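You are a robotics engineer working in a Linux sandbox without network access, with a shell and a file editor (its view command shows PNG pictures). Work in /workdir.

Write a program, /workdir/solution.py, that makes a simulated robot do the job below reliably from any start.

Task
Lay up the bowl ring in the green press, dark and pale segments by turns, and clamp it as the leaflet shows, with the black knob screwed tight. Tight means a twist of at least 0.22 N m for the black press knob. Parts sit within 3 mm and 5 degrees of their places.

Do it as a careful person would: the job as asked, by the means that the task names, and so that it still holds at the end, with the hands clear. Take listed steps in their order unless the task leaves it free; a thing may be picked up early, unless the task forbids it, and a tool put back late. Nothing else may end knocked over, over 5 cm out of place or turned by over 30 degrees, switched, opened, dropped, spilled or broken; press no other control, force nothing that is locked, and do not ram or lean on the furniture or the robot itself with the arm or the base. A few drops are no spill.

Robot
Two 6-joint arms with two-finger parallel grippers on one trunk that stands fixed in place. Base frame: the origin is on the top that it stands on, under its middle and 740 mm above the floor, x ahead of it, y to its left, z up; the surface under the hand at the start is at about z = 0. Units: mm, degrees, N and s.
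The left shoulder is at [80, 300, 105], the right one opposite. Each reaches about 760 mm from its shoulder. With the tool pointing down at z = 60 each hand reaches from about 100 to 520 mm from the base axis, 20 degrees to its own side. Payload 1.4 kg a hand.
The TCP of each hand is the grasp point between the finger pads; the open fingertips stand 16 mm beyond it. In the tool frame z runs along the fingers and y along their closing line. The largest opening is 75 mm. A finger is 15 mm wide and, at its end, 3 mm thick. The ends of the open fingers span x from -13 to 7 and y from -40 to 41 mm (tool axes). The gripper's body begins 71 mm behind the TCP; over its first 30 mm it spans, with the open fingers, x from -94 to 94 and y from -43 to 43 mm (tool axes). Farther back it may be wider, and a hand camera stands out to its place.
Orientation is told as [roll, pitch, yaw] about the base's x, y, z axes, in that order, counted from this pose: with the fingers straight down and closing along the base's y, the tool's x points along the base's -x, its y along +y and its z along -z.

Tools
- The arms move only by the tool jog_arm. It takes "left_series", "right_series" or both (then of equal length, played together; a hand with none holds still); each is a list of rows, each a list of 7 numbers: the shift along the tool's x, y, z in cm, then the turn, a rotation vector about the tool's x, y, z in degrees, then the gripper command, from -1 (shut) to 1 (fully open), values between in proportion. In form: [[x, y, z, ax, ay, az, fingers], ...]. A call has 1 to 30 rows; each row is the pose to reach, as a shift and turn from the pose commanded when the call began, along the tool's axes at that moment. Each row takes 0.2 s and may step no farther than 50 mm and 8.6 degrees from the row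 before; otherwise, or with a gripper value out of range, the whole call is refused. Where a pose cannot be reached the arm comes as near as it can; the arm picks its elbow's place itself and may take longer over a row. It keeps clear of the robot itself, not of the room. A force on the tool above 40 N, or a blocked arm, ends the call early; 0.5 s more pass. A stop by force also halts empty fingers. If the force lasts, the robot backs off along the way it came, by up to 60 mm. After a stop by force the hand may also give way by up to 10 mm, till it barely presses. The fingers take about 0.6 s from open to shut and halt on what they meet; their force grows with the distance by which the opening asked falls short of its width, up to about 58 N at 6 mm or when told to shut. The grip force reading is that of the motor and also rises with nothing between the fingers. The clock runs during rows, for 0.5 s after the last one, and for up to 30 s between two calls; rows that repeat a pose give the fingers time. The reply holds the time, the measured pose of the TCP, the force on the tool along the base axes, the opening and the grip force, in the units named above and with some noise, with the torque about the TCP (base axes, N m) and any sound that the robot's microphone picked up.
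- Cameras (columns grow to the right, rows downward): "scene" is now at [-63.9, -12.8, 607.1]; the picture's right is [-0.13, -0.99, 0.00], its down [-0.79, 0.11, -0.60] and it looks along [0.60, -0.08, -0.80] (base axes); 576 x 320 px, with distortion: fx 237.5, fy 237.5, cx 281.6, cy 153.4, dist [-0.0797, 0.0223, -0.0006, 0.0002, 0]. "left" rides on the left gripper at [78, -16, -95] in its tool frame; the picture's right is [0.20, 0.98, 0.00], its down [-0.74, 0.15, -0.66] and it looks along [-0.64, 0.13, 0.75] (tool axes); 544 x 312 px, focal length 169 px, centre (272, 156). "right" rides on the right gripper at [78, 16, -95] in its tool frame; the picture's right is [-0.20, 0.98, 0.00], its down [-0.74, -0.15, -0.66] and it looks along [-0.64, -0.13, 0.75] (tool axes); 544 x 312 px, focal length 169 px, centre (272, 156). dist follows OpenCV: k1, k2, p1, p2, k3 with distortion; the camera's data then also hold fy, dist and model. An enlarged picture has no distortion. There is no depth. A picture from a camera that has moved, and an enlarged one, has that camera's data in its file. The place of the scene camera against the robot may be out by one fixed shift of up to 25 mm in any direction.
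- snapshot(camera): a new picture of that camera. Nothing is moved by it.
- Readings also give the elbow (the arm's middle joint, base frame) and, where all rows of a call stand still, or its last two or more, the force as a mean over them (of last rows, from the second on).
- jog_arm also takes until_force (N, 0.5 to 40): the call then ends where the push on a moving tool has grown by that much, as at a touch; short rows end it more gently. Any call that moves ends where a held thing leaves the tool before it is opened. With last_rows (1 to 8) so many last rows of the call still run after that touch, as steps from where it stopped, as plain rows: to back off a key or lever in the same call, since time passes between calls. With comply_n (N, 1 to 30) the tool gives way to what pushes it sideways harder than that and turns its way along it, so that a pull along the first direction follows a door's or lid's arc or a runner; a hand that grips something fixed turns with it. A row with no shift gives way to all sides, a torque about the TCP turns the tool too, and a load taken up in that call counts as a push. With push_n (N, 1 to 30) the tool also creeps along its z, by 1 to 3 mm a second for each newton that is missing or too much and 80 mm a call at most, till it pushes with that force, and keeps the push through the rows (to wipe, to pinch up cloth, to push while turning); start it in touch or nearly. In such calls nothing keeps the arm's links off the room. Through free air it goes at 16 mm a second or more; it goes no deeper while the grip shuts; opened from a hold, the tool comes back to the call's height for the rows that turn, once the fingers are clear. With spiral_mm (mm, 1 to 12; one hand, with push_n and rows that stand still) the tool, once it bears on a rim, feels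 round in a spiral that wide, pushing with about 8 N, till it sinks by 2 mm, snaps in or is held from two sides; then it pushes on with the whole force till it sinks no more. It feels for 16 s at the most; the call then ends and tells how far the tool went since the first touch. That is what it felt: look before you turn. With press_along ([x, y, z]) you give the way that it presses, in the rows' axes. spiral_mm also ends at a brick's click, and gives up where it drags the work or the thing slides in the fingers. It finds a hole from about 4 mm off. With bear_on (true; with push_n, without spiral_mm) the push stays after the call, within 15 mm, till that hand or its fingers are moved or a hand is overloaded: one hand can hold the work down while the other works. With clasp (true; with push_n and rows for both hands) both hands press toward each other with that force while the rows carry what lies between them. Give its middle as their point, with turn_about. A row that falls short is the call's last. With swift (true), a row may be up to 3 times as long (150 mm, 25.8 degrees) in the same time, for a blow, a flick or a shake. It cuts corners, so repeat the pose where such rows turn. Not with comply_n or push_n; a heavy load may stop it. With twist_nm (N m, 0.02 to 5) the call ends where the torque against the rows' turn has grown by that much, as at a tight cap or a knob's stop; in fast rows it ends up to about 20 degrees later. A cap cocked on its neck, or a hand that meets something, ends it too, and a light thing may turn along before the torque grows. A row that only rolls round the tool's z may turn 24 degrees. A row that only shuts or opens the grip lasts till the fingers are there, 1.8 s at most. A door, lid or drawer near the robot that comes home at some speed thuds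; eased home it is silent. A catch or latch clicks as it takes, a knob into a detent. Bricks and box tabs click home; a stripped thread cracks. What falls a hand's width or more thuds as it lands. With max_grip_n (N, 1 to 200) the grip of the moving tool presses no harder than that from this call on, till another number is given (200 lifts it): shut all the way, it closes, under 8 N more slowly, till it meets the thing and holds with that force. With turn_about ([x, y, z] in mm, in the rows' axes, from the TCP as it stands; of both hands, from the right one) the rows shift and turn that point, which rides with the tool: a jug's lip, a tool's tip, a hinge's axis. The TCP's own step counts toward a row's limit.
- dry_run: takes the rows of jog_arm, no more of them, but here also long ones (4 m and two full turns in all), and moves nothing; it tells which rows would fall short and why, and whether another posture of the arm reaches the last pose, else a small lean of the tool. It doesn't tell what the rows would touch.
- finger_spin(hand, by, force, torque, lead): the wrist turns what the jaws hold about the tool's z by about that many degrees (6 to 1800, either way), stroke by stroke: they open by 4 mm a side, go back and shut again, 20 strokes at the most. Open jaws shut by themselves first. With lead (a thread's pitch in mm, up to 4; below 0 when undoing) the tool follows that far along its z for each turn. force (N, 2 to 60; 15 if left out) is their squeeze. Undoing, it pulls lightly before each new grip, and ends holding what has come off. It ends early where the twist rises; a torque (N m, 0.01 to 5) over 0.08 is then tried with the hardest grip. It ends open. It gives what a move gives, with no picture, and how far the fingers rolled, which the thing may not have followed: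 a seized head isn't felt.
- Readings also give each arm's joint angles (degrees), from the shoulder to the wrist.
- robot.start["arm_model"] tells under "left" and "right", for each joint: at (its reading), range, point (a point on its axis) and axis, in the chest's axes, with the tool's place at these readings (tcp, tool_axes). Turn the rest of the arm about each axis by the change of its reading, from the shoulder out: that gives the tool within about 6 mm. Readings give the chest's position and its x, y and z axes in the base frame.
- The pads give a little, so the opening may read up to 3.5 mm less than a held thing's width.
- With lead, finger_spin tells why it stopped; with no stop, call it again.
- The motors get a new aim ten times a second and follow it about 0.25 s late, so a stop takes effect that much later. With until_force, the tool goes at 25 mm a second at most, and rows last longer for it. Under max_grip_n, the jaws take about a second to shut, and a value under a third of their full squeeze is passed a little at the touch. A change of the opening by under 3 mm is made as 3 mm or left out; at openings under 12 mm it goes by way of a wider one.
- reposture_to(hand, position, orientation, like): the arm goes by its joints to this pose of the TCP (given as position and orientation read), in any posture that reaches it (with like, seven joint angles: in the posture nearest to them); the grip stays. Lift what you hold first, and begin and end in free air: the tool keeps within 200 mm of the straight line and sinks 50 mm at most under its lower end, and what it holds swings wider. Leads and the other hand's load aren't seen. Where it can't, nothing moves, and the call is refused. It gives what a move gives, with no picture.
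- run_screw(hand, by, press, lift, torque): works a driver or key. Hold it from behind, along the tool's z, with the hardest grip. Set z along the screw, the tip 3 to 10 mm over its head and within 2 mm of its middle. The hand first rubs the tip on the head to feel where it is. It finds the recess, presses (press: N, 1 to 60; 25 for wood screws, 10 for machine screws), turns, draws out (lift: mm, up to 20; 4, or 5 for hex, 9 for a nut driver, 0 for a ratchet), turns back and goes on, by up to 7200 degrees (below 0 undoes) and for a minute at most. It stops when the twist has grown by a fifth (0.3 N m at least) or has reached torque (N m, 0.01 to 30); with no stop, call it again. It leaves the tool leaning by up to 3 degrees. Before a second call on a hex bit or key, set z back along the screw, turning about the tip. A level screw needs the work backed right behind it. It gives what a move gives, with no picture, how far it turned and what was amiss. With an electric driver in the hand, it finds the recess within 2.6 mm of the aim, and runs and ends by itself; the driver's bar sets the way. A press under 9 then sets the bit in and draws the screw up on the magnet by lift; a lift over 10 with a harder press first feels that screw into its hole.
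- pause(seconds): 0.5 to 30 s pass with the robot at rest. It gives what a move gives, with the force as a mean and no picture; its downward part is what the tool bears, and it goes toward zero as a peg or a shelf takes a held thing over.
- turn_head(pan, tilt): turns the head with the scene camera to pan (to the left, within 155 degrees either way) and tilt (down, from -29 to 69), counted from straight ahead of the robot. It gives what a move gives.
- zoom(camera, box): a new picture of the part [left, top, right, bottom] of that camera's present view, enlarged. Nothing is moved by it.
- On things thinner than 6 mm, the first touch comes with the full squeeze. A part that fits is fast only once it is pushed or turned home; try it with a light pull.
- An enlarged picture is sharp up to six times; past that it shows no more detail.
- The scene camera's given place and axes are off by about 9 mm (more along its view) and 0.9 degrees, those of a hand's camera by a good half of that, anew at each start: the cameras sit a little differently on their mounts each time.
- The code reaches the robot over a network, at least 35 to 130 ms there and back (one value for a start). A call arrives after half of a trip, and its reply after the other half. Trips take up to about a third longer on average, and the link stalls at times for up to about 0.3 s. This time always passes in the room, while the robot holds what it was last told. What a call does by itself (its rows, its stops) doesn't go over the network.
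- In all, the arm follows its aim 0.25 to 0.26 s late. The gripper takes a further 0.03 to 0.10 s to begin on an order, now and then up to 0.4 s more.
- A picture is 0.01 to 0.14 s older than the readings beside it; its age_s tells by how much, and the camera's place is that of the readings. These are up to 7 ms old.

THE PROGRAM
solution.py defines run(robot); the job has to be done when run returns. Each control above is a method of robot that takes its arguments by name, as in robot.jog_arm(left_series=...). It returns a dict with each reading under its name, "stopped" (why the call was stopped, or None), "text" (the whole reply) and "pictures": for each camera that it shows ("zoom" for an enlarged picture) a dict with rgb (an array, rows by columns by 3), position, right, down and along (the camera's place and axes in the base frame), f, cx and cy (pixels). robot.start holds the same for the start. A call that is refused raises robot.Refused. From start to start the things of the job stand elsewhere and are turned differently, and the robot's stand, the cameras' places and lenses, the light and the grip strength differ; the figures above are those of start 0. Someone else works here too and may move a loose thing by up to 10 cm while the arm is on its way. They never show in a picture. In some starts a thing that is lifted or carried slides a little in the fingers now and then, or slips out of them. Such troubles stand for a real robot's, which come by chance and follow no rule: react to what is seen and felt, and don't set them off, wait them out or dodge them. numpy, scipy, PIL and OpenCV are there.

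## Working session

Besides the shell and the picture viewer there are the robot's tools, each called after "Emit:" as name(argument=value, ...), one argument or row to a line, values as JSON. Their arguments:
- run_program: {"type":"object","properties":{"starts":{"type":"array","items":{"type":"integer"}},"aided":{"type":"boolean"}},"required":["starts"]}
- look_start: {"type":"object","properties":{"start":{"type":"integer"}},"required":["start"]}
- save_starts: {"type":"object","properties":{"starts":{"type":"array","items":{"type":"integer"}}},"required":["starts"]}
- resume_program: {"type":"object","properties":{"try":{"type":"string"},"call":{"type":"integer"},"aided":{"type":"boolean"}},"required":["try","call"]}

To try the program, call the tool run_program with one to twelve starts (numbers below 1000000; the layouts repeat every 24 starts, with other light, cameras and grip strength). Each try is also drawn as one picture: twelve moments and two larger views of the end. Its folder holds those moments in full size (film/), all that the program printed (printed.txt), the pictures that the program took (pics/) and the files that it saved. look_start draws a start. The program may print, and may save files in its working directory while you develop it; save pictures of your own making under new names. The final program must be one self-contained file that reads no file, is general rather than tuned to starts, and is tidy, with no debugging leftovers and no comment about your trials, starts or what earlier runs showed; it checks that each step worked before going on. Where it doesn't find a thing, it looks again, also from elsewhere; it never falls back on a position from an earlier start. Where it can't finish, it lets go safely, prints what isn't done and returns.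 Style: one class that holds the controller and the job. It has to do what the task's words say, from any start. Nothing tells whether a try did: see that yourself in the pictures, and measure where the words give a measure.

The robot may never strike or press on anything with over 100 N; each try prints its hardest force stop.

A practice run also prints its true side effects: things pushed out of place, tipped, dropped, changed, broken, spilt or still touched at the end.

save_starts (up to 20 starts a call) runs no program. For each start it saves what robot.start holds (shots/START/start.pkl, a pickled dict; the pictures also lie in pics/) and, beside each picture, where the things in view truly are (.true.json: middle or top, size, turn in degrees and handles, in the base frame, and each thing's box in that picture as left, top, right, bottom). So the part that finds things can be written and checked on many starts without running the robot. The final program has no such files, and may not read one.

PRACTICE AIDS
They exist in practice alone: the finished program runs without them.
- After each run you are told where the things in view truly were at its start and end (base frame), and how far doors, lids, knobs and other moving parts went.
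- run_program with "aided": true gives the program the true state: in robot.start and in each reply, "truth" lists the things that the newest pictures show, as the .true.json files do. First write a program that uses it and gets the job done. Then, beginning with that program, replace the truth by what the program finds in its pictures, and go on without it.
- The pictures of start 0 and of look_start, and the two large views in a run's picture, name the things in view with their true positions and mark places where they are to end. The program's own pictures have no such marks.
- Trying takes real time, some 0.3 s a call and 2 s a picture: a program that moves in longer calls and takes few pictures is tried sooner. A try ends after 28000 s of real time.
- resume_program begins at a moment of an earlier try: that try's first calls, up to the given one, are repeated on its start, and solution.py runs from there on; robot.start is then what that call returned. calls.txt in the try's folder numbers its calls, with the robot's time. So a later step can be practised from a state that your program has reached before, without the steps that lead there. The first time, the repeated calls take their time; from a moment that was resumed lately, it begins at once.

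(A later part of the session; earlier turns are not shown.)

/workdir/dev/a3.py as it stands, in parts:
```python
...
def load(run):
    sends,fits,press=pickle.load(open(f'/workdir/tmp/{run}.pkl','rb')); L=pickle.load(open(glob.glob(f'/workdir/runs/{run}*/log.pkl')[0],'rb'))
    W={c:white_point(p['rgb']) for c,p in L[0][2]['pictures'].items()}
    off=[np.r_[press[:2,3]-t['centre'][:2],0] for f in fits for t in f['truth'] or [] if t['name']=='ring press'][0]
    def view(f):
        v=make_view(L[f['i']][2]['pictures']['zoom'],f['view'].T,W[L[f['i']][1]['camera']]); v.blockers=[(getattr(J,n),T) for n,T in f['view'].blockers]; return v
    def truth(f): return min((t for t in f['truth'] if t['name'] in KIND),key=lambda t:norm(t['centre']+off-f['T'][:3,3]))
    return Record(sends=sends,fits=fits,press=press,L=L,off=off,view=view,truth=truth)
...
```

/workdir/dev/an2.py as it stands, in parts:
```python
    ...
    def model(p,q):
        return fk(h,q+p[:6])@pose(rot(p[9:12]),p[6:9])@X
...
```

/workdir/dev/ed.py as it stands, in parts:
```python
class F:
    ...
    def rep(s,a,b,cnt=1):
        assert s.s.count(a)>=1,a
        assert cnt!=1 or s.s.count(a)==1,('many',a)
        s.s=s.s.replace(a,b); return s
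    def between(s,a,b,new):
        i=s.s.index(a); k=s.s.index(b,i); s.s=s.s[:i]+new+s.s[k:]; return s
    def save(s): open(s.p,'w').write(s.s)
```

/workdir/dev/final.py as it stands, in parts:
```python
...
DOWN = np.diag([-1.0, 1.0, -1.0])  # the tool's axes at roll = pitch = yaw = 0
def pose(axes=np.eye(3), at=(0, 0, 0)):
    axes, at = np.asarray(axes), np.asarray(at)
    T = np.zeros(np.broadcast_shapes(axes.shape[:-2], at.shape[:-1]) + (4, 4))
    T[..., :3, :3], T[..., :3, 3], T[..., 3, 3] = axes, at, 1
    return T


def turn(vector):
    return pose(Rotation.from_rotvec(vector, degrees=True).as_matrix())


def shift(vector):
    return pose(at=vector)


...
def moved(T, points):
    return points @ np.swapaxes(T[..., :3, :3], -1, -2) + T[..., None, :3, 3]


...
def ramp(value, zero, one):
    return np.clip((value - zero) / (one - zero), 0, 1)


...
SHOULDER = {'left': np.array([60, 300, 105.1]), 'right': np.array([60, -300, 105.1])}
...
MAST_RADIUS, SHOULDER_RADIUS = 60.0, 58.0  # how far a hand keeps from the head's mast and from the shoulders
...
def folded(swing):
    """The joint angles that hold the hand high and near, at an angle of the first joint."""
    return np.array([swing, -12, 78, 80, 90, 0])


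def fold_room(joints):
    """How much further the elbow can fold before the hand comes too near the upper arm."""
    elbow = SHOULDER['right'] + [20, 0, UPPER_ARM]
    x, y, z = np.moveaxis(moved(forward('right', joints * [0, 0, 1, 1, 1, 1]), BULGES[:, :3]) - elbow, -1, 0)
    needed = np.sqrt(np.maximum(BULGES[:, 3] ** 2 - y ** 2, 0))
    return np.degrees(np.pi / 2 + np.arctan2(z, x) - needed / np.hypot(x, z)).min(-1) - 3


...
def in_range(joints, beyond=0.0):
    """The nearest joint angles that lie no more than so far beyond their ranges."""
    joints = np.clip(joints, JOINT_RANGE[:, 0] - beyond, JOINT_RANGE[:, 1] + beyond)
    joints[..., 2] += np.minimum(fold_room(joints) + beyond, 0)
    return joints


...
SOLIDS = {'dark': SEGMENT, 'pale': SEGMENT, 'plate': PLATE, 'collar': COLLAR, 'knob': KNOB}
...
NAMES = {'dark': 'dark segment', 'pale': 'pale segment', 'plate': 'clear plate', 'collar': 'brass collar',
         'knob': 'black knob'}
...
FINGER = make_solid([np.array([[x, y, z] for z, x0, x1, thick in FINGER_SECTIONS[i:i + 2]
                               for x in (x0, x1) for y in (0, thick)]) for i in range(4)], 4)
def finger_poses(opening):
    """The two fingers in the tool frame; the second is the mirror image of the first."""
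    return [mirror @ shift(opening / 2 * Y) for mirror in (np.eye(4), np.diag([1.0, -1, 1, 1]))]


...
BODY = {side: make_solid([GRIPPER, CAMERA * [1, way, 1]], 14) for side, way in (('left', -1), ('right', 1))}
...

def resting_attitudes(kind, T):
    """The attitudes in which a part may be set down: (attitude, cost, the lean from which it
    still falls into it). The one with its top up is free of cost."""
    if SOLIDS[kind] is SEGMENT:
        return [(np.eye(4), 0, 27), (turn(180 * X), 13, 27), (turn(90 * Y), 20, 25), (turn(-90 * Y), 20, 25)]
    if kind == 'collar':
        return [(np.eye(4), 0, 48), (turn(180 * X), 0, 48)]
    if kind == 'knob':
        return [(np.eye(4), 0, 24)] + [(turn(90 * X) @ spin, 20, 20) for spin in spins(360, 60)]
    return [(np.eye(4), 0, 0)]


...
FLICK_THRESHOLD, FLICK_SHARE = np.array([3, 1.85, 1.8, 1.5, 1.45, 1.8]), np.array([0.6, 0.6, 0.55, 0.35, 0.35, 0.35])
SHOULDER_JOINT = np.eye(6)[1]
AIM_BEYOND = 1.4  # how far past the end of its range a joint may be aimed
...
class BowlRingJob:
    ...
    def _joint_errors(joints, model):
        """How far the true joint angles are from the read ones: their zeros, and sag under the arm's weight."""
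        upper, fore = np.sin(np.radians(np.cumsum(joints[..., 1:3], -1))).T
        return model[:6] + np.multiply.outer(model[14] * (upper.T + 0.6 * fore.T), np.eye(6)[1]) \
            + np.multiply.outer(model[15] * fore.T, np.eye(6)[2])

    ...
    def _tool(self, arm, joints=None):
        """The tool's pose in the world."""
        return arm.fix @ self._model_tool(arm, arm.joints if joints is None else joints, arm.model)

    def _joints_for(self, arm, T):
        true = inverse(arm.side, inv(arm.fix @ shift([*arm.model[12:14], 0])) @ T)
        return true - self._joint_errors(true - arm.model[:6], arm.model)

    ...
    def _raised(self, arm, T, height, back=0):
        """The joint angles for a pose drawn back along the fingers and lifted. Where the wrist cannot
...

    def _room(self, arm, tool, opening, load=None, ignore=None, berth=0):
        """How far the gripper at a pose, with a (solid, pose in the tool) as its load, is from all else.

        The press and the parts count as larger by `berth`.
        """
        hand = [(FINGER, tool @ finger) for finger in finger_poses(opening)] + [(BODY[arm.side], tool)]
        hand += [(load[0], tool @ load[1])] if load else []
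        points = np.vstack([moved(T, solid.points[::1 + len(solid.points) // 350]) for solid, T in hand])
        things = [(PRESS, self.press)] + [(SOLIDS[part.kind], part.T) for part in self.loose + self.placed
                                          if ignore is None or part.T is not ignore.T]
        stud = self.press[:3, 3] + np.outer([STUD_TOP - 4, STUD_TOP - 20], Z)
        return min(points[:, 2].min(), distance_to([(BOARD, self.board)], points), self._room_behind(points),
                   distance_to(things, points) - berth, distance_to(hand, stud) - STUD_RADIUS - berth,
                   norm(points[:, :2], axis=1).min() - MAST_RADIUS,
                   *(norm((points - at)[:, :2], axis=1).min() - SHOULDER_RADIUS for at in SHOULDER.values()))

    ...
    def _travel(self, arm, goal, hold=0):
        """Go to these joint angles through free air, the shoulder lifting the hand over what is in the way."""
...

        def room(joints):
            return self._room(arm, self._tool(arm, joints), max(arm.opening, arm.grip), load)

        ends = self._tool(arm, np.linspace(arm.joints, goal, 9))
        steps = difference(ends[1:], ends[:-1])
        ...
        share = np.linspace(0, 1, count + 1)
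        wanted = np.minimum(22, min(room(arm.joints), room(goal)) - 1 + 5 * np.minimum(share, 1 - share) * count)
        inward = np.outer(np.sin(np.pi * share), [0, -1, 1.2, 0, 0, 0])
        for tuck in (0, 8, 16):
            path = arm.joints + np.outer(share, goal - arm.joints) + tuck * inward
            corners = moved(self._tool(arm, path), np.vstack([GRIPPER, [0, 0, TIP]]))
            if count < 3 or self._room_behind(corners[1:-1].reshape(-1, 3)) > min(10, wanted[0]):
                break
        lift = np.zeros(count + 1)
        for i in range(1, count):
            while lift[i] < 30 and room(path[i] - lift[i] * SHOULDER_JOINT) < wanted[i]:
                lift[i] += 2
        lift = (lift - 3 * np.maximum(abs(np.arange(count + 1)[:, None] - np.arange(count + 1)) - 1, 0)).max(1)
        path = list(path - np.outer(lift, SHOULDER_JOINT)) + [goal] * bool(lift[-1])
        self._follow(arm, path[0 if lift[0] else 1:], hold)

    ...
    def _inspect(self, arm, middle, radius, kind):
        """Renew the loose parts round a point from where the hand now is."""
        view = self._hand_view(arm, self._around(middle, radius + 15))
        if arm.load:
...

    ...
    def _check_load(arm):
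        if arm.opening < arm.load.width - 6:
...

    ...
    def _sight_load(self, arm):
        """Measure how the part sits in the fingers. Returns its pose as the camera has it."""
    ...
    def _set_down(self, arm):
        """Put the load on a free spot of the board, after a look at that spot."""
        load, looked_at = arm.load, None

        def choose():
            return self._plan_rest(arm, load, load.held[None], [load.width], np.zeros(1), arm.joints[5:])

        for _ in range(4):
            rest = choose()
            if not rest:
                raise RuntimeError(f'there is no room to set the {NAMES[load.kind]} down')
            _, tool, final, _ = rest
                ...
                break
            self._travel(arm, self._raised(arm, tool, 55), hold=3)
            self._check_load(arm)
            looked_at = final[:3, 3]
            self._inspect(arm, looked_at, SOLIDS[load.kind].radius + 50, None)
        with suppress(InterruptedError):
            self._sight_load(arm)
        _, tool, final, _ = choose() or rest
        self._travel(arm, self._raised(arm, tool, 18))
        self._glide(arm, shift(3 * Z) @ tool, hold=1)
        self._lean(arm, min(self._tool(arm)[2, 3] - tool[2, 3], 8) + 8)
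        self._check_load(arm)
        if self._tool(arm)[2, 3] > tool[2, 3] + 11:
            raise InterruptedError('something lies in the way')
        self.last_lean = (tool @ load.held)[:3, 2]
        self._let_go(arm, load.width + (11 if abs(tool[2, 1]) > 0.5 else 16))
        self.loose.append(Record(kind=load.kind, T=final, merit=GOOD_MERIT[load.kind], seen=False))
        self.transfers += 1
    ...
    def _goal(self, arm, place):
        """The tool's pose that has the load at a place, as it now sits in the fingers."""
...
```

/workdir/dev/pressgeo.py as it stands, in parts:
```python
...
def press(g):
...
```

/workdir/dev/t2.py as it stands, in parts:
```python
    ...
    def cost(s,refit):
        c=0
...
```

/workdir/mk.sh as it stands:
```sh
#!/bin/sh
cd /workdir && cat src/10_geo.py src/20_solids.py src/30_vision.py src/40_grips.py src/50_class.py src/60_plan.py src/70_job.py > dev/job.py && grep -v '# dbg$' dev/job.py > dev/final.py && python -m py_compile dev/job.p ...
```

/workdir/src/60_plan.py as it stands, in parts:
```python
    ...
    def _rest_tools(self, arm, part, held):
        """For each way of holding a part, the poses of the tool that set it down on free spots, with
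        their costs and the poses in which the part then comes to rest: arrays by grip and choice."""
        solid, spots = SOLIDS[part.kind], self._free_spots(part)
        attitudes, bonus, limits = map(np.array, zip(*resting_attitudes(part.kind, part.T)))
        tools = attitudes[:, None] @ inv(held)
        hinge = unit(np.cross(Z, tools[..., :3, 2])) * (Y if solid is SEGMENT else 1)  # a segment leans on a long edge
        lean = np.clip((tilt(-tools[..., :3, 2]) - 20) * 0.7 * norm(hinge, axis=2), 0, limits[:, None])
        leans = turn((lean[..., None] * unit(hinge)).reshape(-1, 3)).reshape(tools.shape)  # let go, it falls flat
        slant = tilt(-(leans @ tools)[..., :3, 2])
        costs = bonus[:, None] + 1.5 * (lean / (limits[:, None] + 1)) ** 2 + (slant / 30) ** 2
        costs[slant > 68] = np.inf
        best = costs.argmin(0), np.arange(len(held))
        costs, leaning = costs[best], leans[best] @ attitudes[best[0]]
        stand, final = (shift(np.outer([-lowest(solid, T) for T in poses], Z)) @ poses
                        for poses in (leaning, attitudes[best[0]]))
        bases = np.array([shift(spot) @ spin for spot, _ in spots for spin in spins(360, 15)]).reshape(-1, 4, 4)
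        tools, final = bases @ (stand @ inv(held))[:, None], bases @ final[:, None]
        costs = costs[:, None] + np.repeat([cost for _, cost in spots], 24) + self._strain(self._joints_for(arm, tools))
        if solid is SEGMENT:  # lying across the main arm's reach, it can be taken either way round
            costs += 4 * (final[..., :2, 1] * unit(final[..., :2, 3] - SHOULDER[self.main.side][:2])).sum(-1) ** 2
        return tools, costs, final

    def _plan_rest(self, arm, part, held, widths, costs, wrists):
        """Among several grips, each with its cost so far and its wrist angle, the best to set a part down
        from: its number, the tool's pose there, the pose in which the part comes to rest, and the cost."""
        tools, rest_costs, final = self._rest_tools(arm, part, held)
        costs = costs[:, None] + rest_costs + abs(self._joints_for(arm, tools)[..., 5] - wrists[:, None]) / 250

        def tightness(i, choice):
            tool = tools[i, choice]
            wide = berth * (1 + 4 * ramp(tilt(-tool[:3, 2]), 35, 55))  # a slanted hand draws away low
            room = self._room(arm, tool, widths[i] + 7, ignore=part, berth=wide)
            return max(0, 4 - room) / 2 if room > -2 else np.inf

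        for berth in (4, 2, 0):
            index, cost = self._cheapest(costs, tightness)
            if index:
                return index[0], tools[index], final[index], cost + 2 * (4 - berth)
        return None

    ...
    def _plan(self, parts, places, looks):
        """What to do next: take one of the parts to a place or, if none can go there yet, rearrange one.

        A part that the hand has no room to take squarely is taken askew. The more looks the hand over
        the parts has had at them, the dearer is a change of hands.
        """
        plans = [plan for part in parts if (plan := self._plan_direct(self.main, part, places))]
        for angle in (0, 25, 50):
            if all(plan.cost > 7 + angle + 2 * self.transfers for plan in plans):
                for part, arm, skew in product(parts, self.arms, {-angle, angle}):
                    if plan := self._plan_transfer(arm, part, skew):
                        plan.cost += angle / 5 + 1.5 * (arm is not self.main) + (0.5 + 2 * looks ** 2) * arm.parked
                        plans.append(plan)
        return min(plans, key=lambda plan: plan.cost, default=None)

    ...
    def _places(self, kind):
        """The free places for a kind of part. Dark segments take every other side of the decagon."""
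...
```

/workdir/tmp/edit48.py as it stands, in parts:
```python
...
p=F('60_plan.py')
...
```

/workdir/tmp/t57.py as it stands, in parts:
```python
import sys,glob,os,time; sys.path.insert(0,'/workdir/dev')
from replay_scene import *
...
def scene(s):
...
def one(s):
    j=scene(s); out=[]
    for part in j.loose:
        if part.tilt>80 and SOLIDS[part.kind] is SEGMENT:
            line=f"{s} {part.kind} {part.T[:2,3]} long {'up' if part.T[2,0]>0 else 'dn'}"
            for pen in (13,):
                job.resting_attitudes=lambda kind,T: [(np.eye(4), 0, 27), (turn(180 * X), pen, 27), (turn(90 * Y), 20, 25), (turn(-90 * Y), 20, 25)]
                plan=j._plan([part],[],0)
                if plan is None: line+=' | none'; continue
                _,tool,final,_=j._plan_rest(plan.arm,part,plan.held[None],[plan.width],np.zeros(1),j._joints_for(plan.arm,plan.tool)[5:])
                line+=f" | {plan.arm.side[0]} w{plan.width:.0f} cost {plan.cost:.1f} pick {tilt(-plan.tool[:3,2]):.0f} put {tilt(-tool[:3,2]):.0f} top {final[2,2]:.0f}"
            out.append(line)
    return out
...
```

```bash
cd /workdir && cat > tmp/edit63.py <<'E'
import sys; sys.path.insert(0,'/workdir/dev')
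from ed import F
F('60_plan.py').rep('for angle in (0, 25, 50):','for angle in (0, 25, 35):').rep(
'resting_attitudes(part.kind, part.T)','resting_attitudes(part.kind)').rep(
'''    def _plan_rest(self, arm, part, held, widths, costs, wrists):
        """Among several grips, each with its cost so far and its wrist angle, the best to set a part down
        from: its number, the tool's pose there, the pose in which the part comes to rest, and the cost."""
        tools, rest_costs, final = self._rest_tools(arm, part, held)
        costs = costs[:, None] + rest_costs + abs(self._joints_for(arm, tools)[..., 5] - wrists[:, None]) / 250
''','''    def _plan_rest(self, arm, part, held, widths, costs, wrists, looked_at=None):
        """Among several grips, each with its cost so far and its wrist angle, the best to set a part down
        from: its number, the tool's pose there, the pose in which the part comes to rest, and the cost."""
        tools, rest_costs, final = self._rest_tools(arm, part, held)
        costs = costs[:, None] + rest_costs + abs(self._joints_for(arm, tools)[..., 5] - wrists[:, None]) / 250
        if looked_at is not None:
            costs += 2 * (norm(final[..., :3, 3] - looked_at, axis=2) > 25)
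''').save()
F('40_grips.py').rep('def resting_attitudes(kind, T):','def resting_attitudes(kind):').save()
F('70_job.py').between('''        load, looked_at = arm.load, None
''','''        self._travel(arm, self._raised(arm, tool, 18))
''','''        load, looked_at, rest = arm.load, None, None
        for _ in range(6):
            rest = self._plan_rest(arm, load, load.held[None], [load.width], np.zeros(1), arm.joints[5:],
                                   looked_at) or rest
            if not rest:
                raise RuntimeError(f'there is no room to set the {NAMES[load.kind]} down')
            _, tool, final, _ = rest
            if looked_at is not None and norm(final[:3, 3] - looked_at) < 25:
                break
            self._travel(arm, self._raised(arm, tool, 55), hold=3)
            self._check_load(arm)
            looked_at = final[:3, 3]
            self._inspect(arm, looked_at, SOLIDS[load.kind].radius + 50, None)
            with suppress(InterruptedError):
                self._sight_load(arm)
''').save()
F('50_class.py').rep('''    def _room(self, arm, tool, opening, load=None, ignore=None, berth=0):
        """How far the gripper at a pose, with a (solid, pose in the tool) as its load, is from all else.

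        The press and the parts count as larger by `berth`.
        """
''','''    def _room(self, arm, tool, opening, load=None, ignore=None, berth=0, shoulders=tuple(SHOULDER)):
        """How far the gripper at a pose, with a (solid, pose in the tool) as its load, is from all else.

        The press and the parts count as larger by `berth`.
        """
''').rep('''                   *(norm((points - at)[:, :2], axis=1).min() - SHOULDER_RADIUS for at in SHOULDER.values()))''',
'''                   *(norm((points - SHOULDER[side])[:, :2], axis=1).min() - SHOULDER_RADIUS for side in shoulders))''').rep(
'''        def room(joints):
            return self._room(arm, self._tool(arm, joints), max(arm.opening, arm.grip), load)
''','''        def room(joints):
            shoulders = set(SHOULDER) - {arm.side}  # no lift takes the hand farther from its own
            return self._room(arm, self._tool(arm, joints), max(arm.opening, arm.grip), load, shoulders=shoulders)
''').save()
E
python tmp/edit63.py && ./mk.sh && awk 'length>120' dev/final.py | wc -l
sed -i 's/job.resting_attitudes=lambda kind,T:/job.resting_attitudes=lambda kind:/' tmp/t57.py
cat > tmp/t75.py <<'E'
"""travel paths to and from near-base picks"""
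import sys,time; sys.path.insert(0,'/workdir/tmp')
from t57 import *
def check(j,arm,q0,q1):
    got=[]; j._follow=lambda arm,path,hold=0: got.extend(path); j._park=lambda a:None; j._get_in_step=lambda a:None
    arm.joints=q0; arm.parked=False; j._travel(arm,q1); P=in_range(np.array(got),AIM_BEYOND); T=j._tool(arm,P)
    pts=np.concatenate([moved(T,BODY[arm.side].points)]+[moved(T@f,FINGER.points) for f in finger_poses(arm.opening)],1)-SHOULDER[arm.side]
    pts[...,2]=np.maximum(pts[...,2]-45,0)
    return norm(pts,axis=2).min(),fold_room(np.array(got)).min(),P[:,1].min()
def one(seed):
    j=scene((12,20,2)[seed%3]); rng=np.random.default_rng(seed); S=SHOULDER[j.main.side]; out=[]
    for n in range(10):
        r=rng.uniform(80,170); a=np.radians(rng.uniform(-70,70)); side=rng.random()<0.35
        T=shift([S[0]+r*np.cos(a),S[1]+r*np.sin(a),11])@turn(rng.uniform(0,360)*Z)@turn(side*rng.choice([-90,90])*Y)
        if T[0,3]>j.board[0,3]-195: continue
        part=Record(kind='pale',T=T,merit=2,seen=True); j.loose=[part]
        for a_ in j.arms: a_.parked=True; a_.load=None; a_.opening=a_.grip=75
        plan=j._plan([part],j._places('pale'),0)
        if not plan: continue
        arm=plan.arm; hover=j._raised(arm,plan.tool,30,back=25)
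        A=check(j,arm,folded(0),hover); B=check(j,arm,j._joints_for(arm,j.press@shift(110*Z)@pose(DOWN)),hover)
        j.loose=[]; arm.load=Record(kind='pale',T=T,held=plan.held,width=plan.width); arm.opening=plan.width; arm.grip=0
        up=j._raised(arm,shift(10*Z)@plan.tool,20); arm.joints=up
        if plan.place is not None: goal=j._raised(arm,j._goal(arm,plan.place),32)
        else: goal=j._raised(arm,j._plan_rest(arm,arm.load,plan.held[None],[plan.width],np.zeros(1),up[5:])[1],55)
        out.append((r,*A,*B,*check(j,arm,up,goal)))
    return out
if __name__=='__main__':
    with Pool(2) as p: R=np.array([x for r in p.imap(one,range(24)) for x in r],float)
    print(len(R)); print(np.percentile(R,[0,2,5,10,25,50],axis=0))
E
timeout 500 python tmp/t75.py; timeout 200 python tmp/t72.py
```

```text
  1883 dev/job.py
  1860 dev/final.py
  3743 total
0
183
[[ 80.   58.    4.6 -29.   58.    4.6 -29.   28.5  -5.6 -47.3]
 [ 81.3  61.9   5.  -17.9  61.9   5.  -17.9  36.2  -3.8 -39.8]
 [ 82.4  68.1   5.2 -16.6  68.1   5.2 -16.6  40.9  -2.2 -34.3]
 [ 87.5  70.5   5.6 -13.8  70.5   5.6 -13.8  60.2  -0.4 -30.2]
 [ 99.7  83.6   6.6 -11.8  83.4   6.6 -10.   78.    2.4 -19.2]
 [121.4 101.1   8.5 -11.2 101.1   8.5  -4.   96.    5.6  -7.4]]
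right 19.77260673350522 19 52.5 [-12.9   0.9 136.   69.   84.9 -36.9] 26.336914718084266
60 19 [0.26, 0.11, 0.26, 0.26, 0.21]
70 59 [0.81, 0.56, 0.76, 0.25, 0.2]
80 70 [1.0, 0.69, 0.99, 0.19, 0.22]
90 74 [1.0, 0.89, 1.0, 0.16, 0.23]
100 92 [1.0, 0.93, 0.99, 0.08, 0.19]
```

```bash
cd /workdir && cat > tmp/edit64.py <<'E'
import sys; sys.path.insert(0,'/workdir/dev')
from ed import F
F('50_class.py').rep('''        lift = np.zeros(count + 1)
''','''        lift = np.zeros(count + 1)
        up = -SHOULDER_JOINT - np.outer(ramp(path[:, 2], 110, 130), ELBOW_JOINT)  # close in, the elbow has to help
''').rep('room(path[i] - lift[i] * SHOULDER_JOINT)','room(path[i] + lift[i] * up[i])').rep(
'list(path - np.outer(lift, SHOULDER_JOINT))','list(path + lift[:, None] * up)').rep(
'SHOULDER_JOINT = np.eye(6)[1]','SHOULDER_JOINT, ELBOW_JOINT = np.eye(6)[1:3]').rep(
'''np.multiply.outer(model[14] * (upper.T + 0.6 * fore.T), np.eye(6)[1])''','''np.multiply.outer(model[14] * (upper.T + 0.6 * fore.T), SHOULDER_JOINT)''').rep(
'''np.multiply.outer(model[15] * fore.T, np.eye(6)[2])''','''np.multiply.outer(model[15] * fore.T, ELBOW_JOINT)''').save()
E
python tmp/edit64.py && ./mk.sh && awk 'length>120' dev/final.py | wc -l; timeout 500 python tmp/t75.py
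```

```text
  1884 dev/job.py
  1861 dev/final.py
  3745 total
0
183
[[ 80.   58.    4.6 -29.   58.    4.6 -29.   41.9  -3.6 -30.2]
 [ 81.3  61.9   5.  -17.9  61.9   5.  -17.9  65.7   1.7 -26.6]
 [ 82.4  68.1   5.2 -16.6  68.1   5.2 -16.6  77.4   2.4 -23. ]
 [ 87.5  70.5   5.6 -13.8  70.5   5.6 -13.8  80.3   3.6 -21.8]
 [ 99.7  83.6   6.6 -11.8  83.6   6.6  -9.6  91.2   5.5 -15.7]
 [121.4 101.1   8.5 -11.2 101.1   8.5  -3.2 104.2   8.   -7.4]]
```

```bash
cd /workdir && cat > tmp/edit65.py <<'E'
import sys; sys.path.insert(0,'/workdir/dev')
from ed import F
F('50_class.py').rep('''        up = -SHOULDER_JOINT - np.outer(ramp(path[:, 2], 110, 130), ELBOW_JOINT)  # close in, the elbow has to help
''','''        reach = norm(self._tool(arm, path)[:, :2, 3] - SHOULDER[arm.side][:2], axis=1)
        up = -SHOULDER_JOINT - np.outer(ramp(reach, 200, 160), ELBOW_JOINT)  # close in, the elbow has to help
''').save()
E
python tmp/edit65.py && ./mk.sh && awk 'length>120' dev/final.py | wc -l; timeout 500 python tmp/t75.py; python -m pyflakes dev/final.py 2>&1 | head
```

```text
  1885 dev/job.py
  1862 dev/final.py
  3747 total
0
183
[[ 80.   58.    4.6 -29.   58.    4.6 -29.   41.9  -3.7 -47.3]
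 [ 81.3  61.9   5.  -17.9  61.9   5.  -17.9  64.5   0.2 -38.1]
 [ 82.4  68.1   5.2 -16.6  68.1   5.2 -16.6  71.2   1.  -32.6]
 [ 87.5  70.5   5.6 -13.8  70.5   5.6 -13.8  76.    2.3 -29.9]
 [ 99.7  83.6   6.6 -11.8  83.6   6.6  -9.6  86.8   4.1 -19.2]
 [121.4 101.1   8.5 -11.2 101.1   8.5  -3.2 101.7   7.4  -7.4]]
python3.13: No module named pyflakes
```

```bash
cd /workdir && cp dev/final.py dev/final_047.py; cp dev/final.py solution.py; grep -c dbg solution.py
```

```text
0
```

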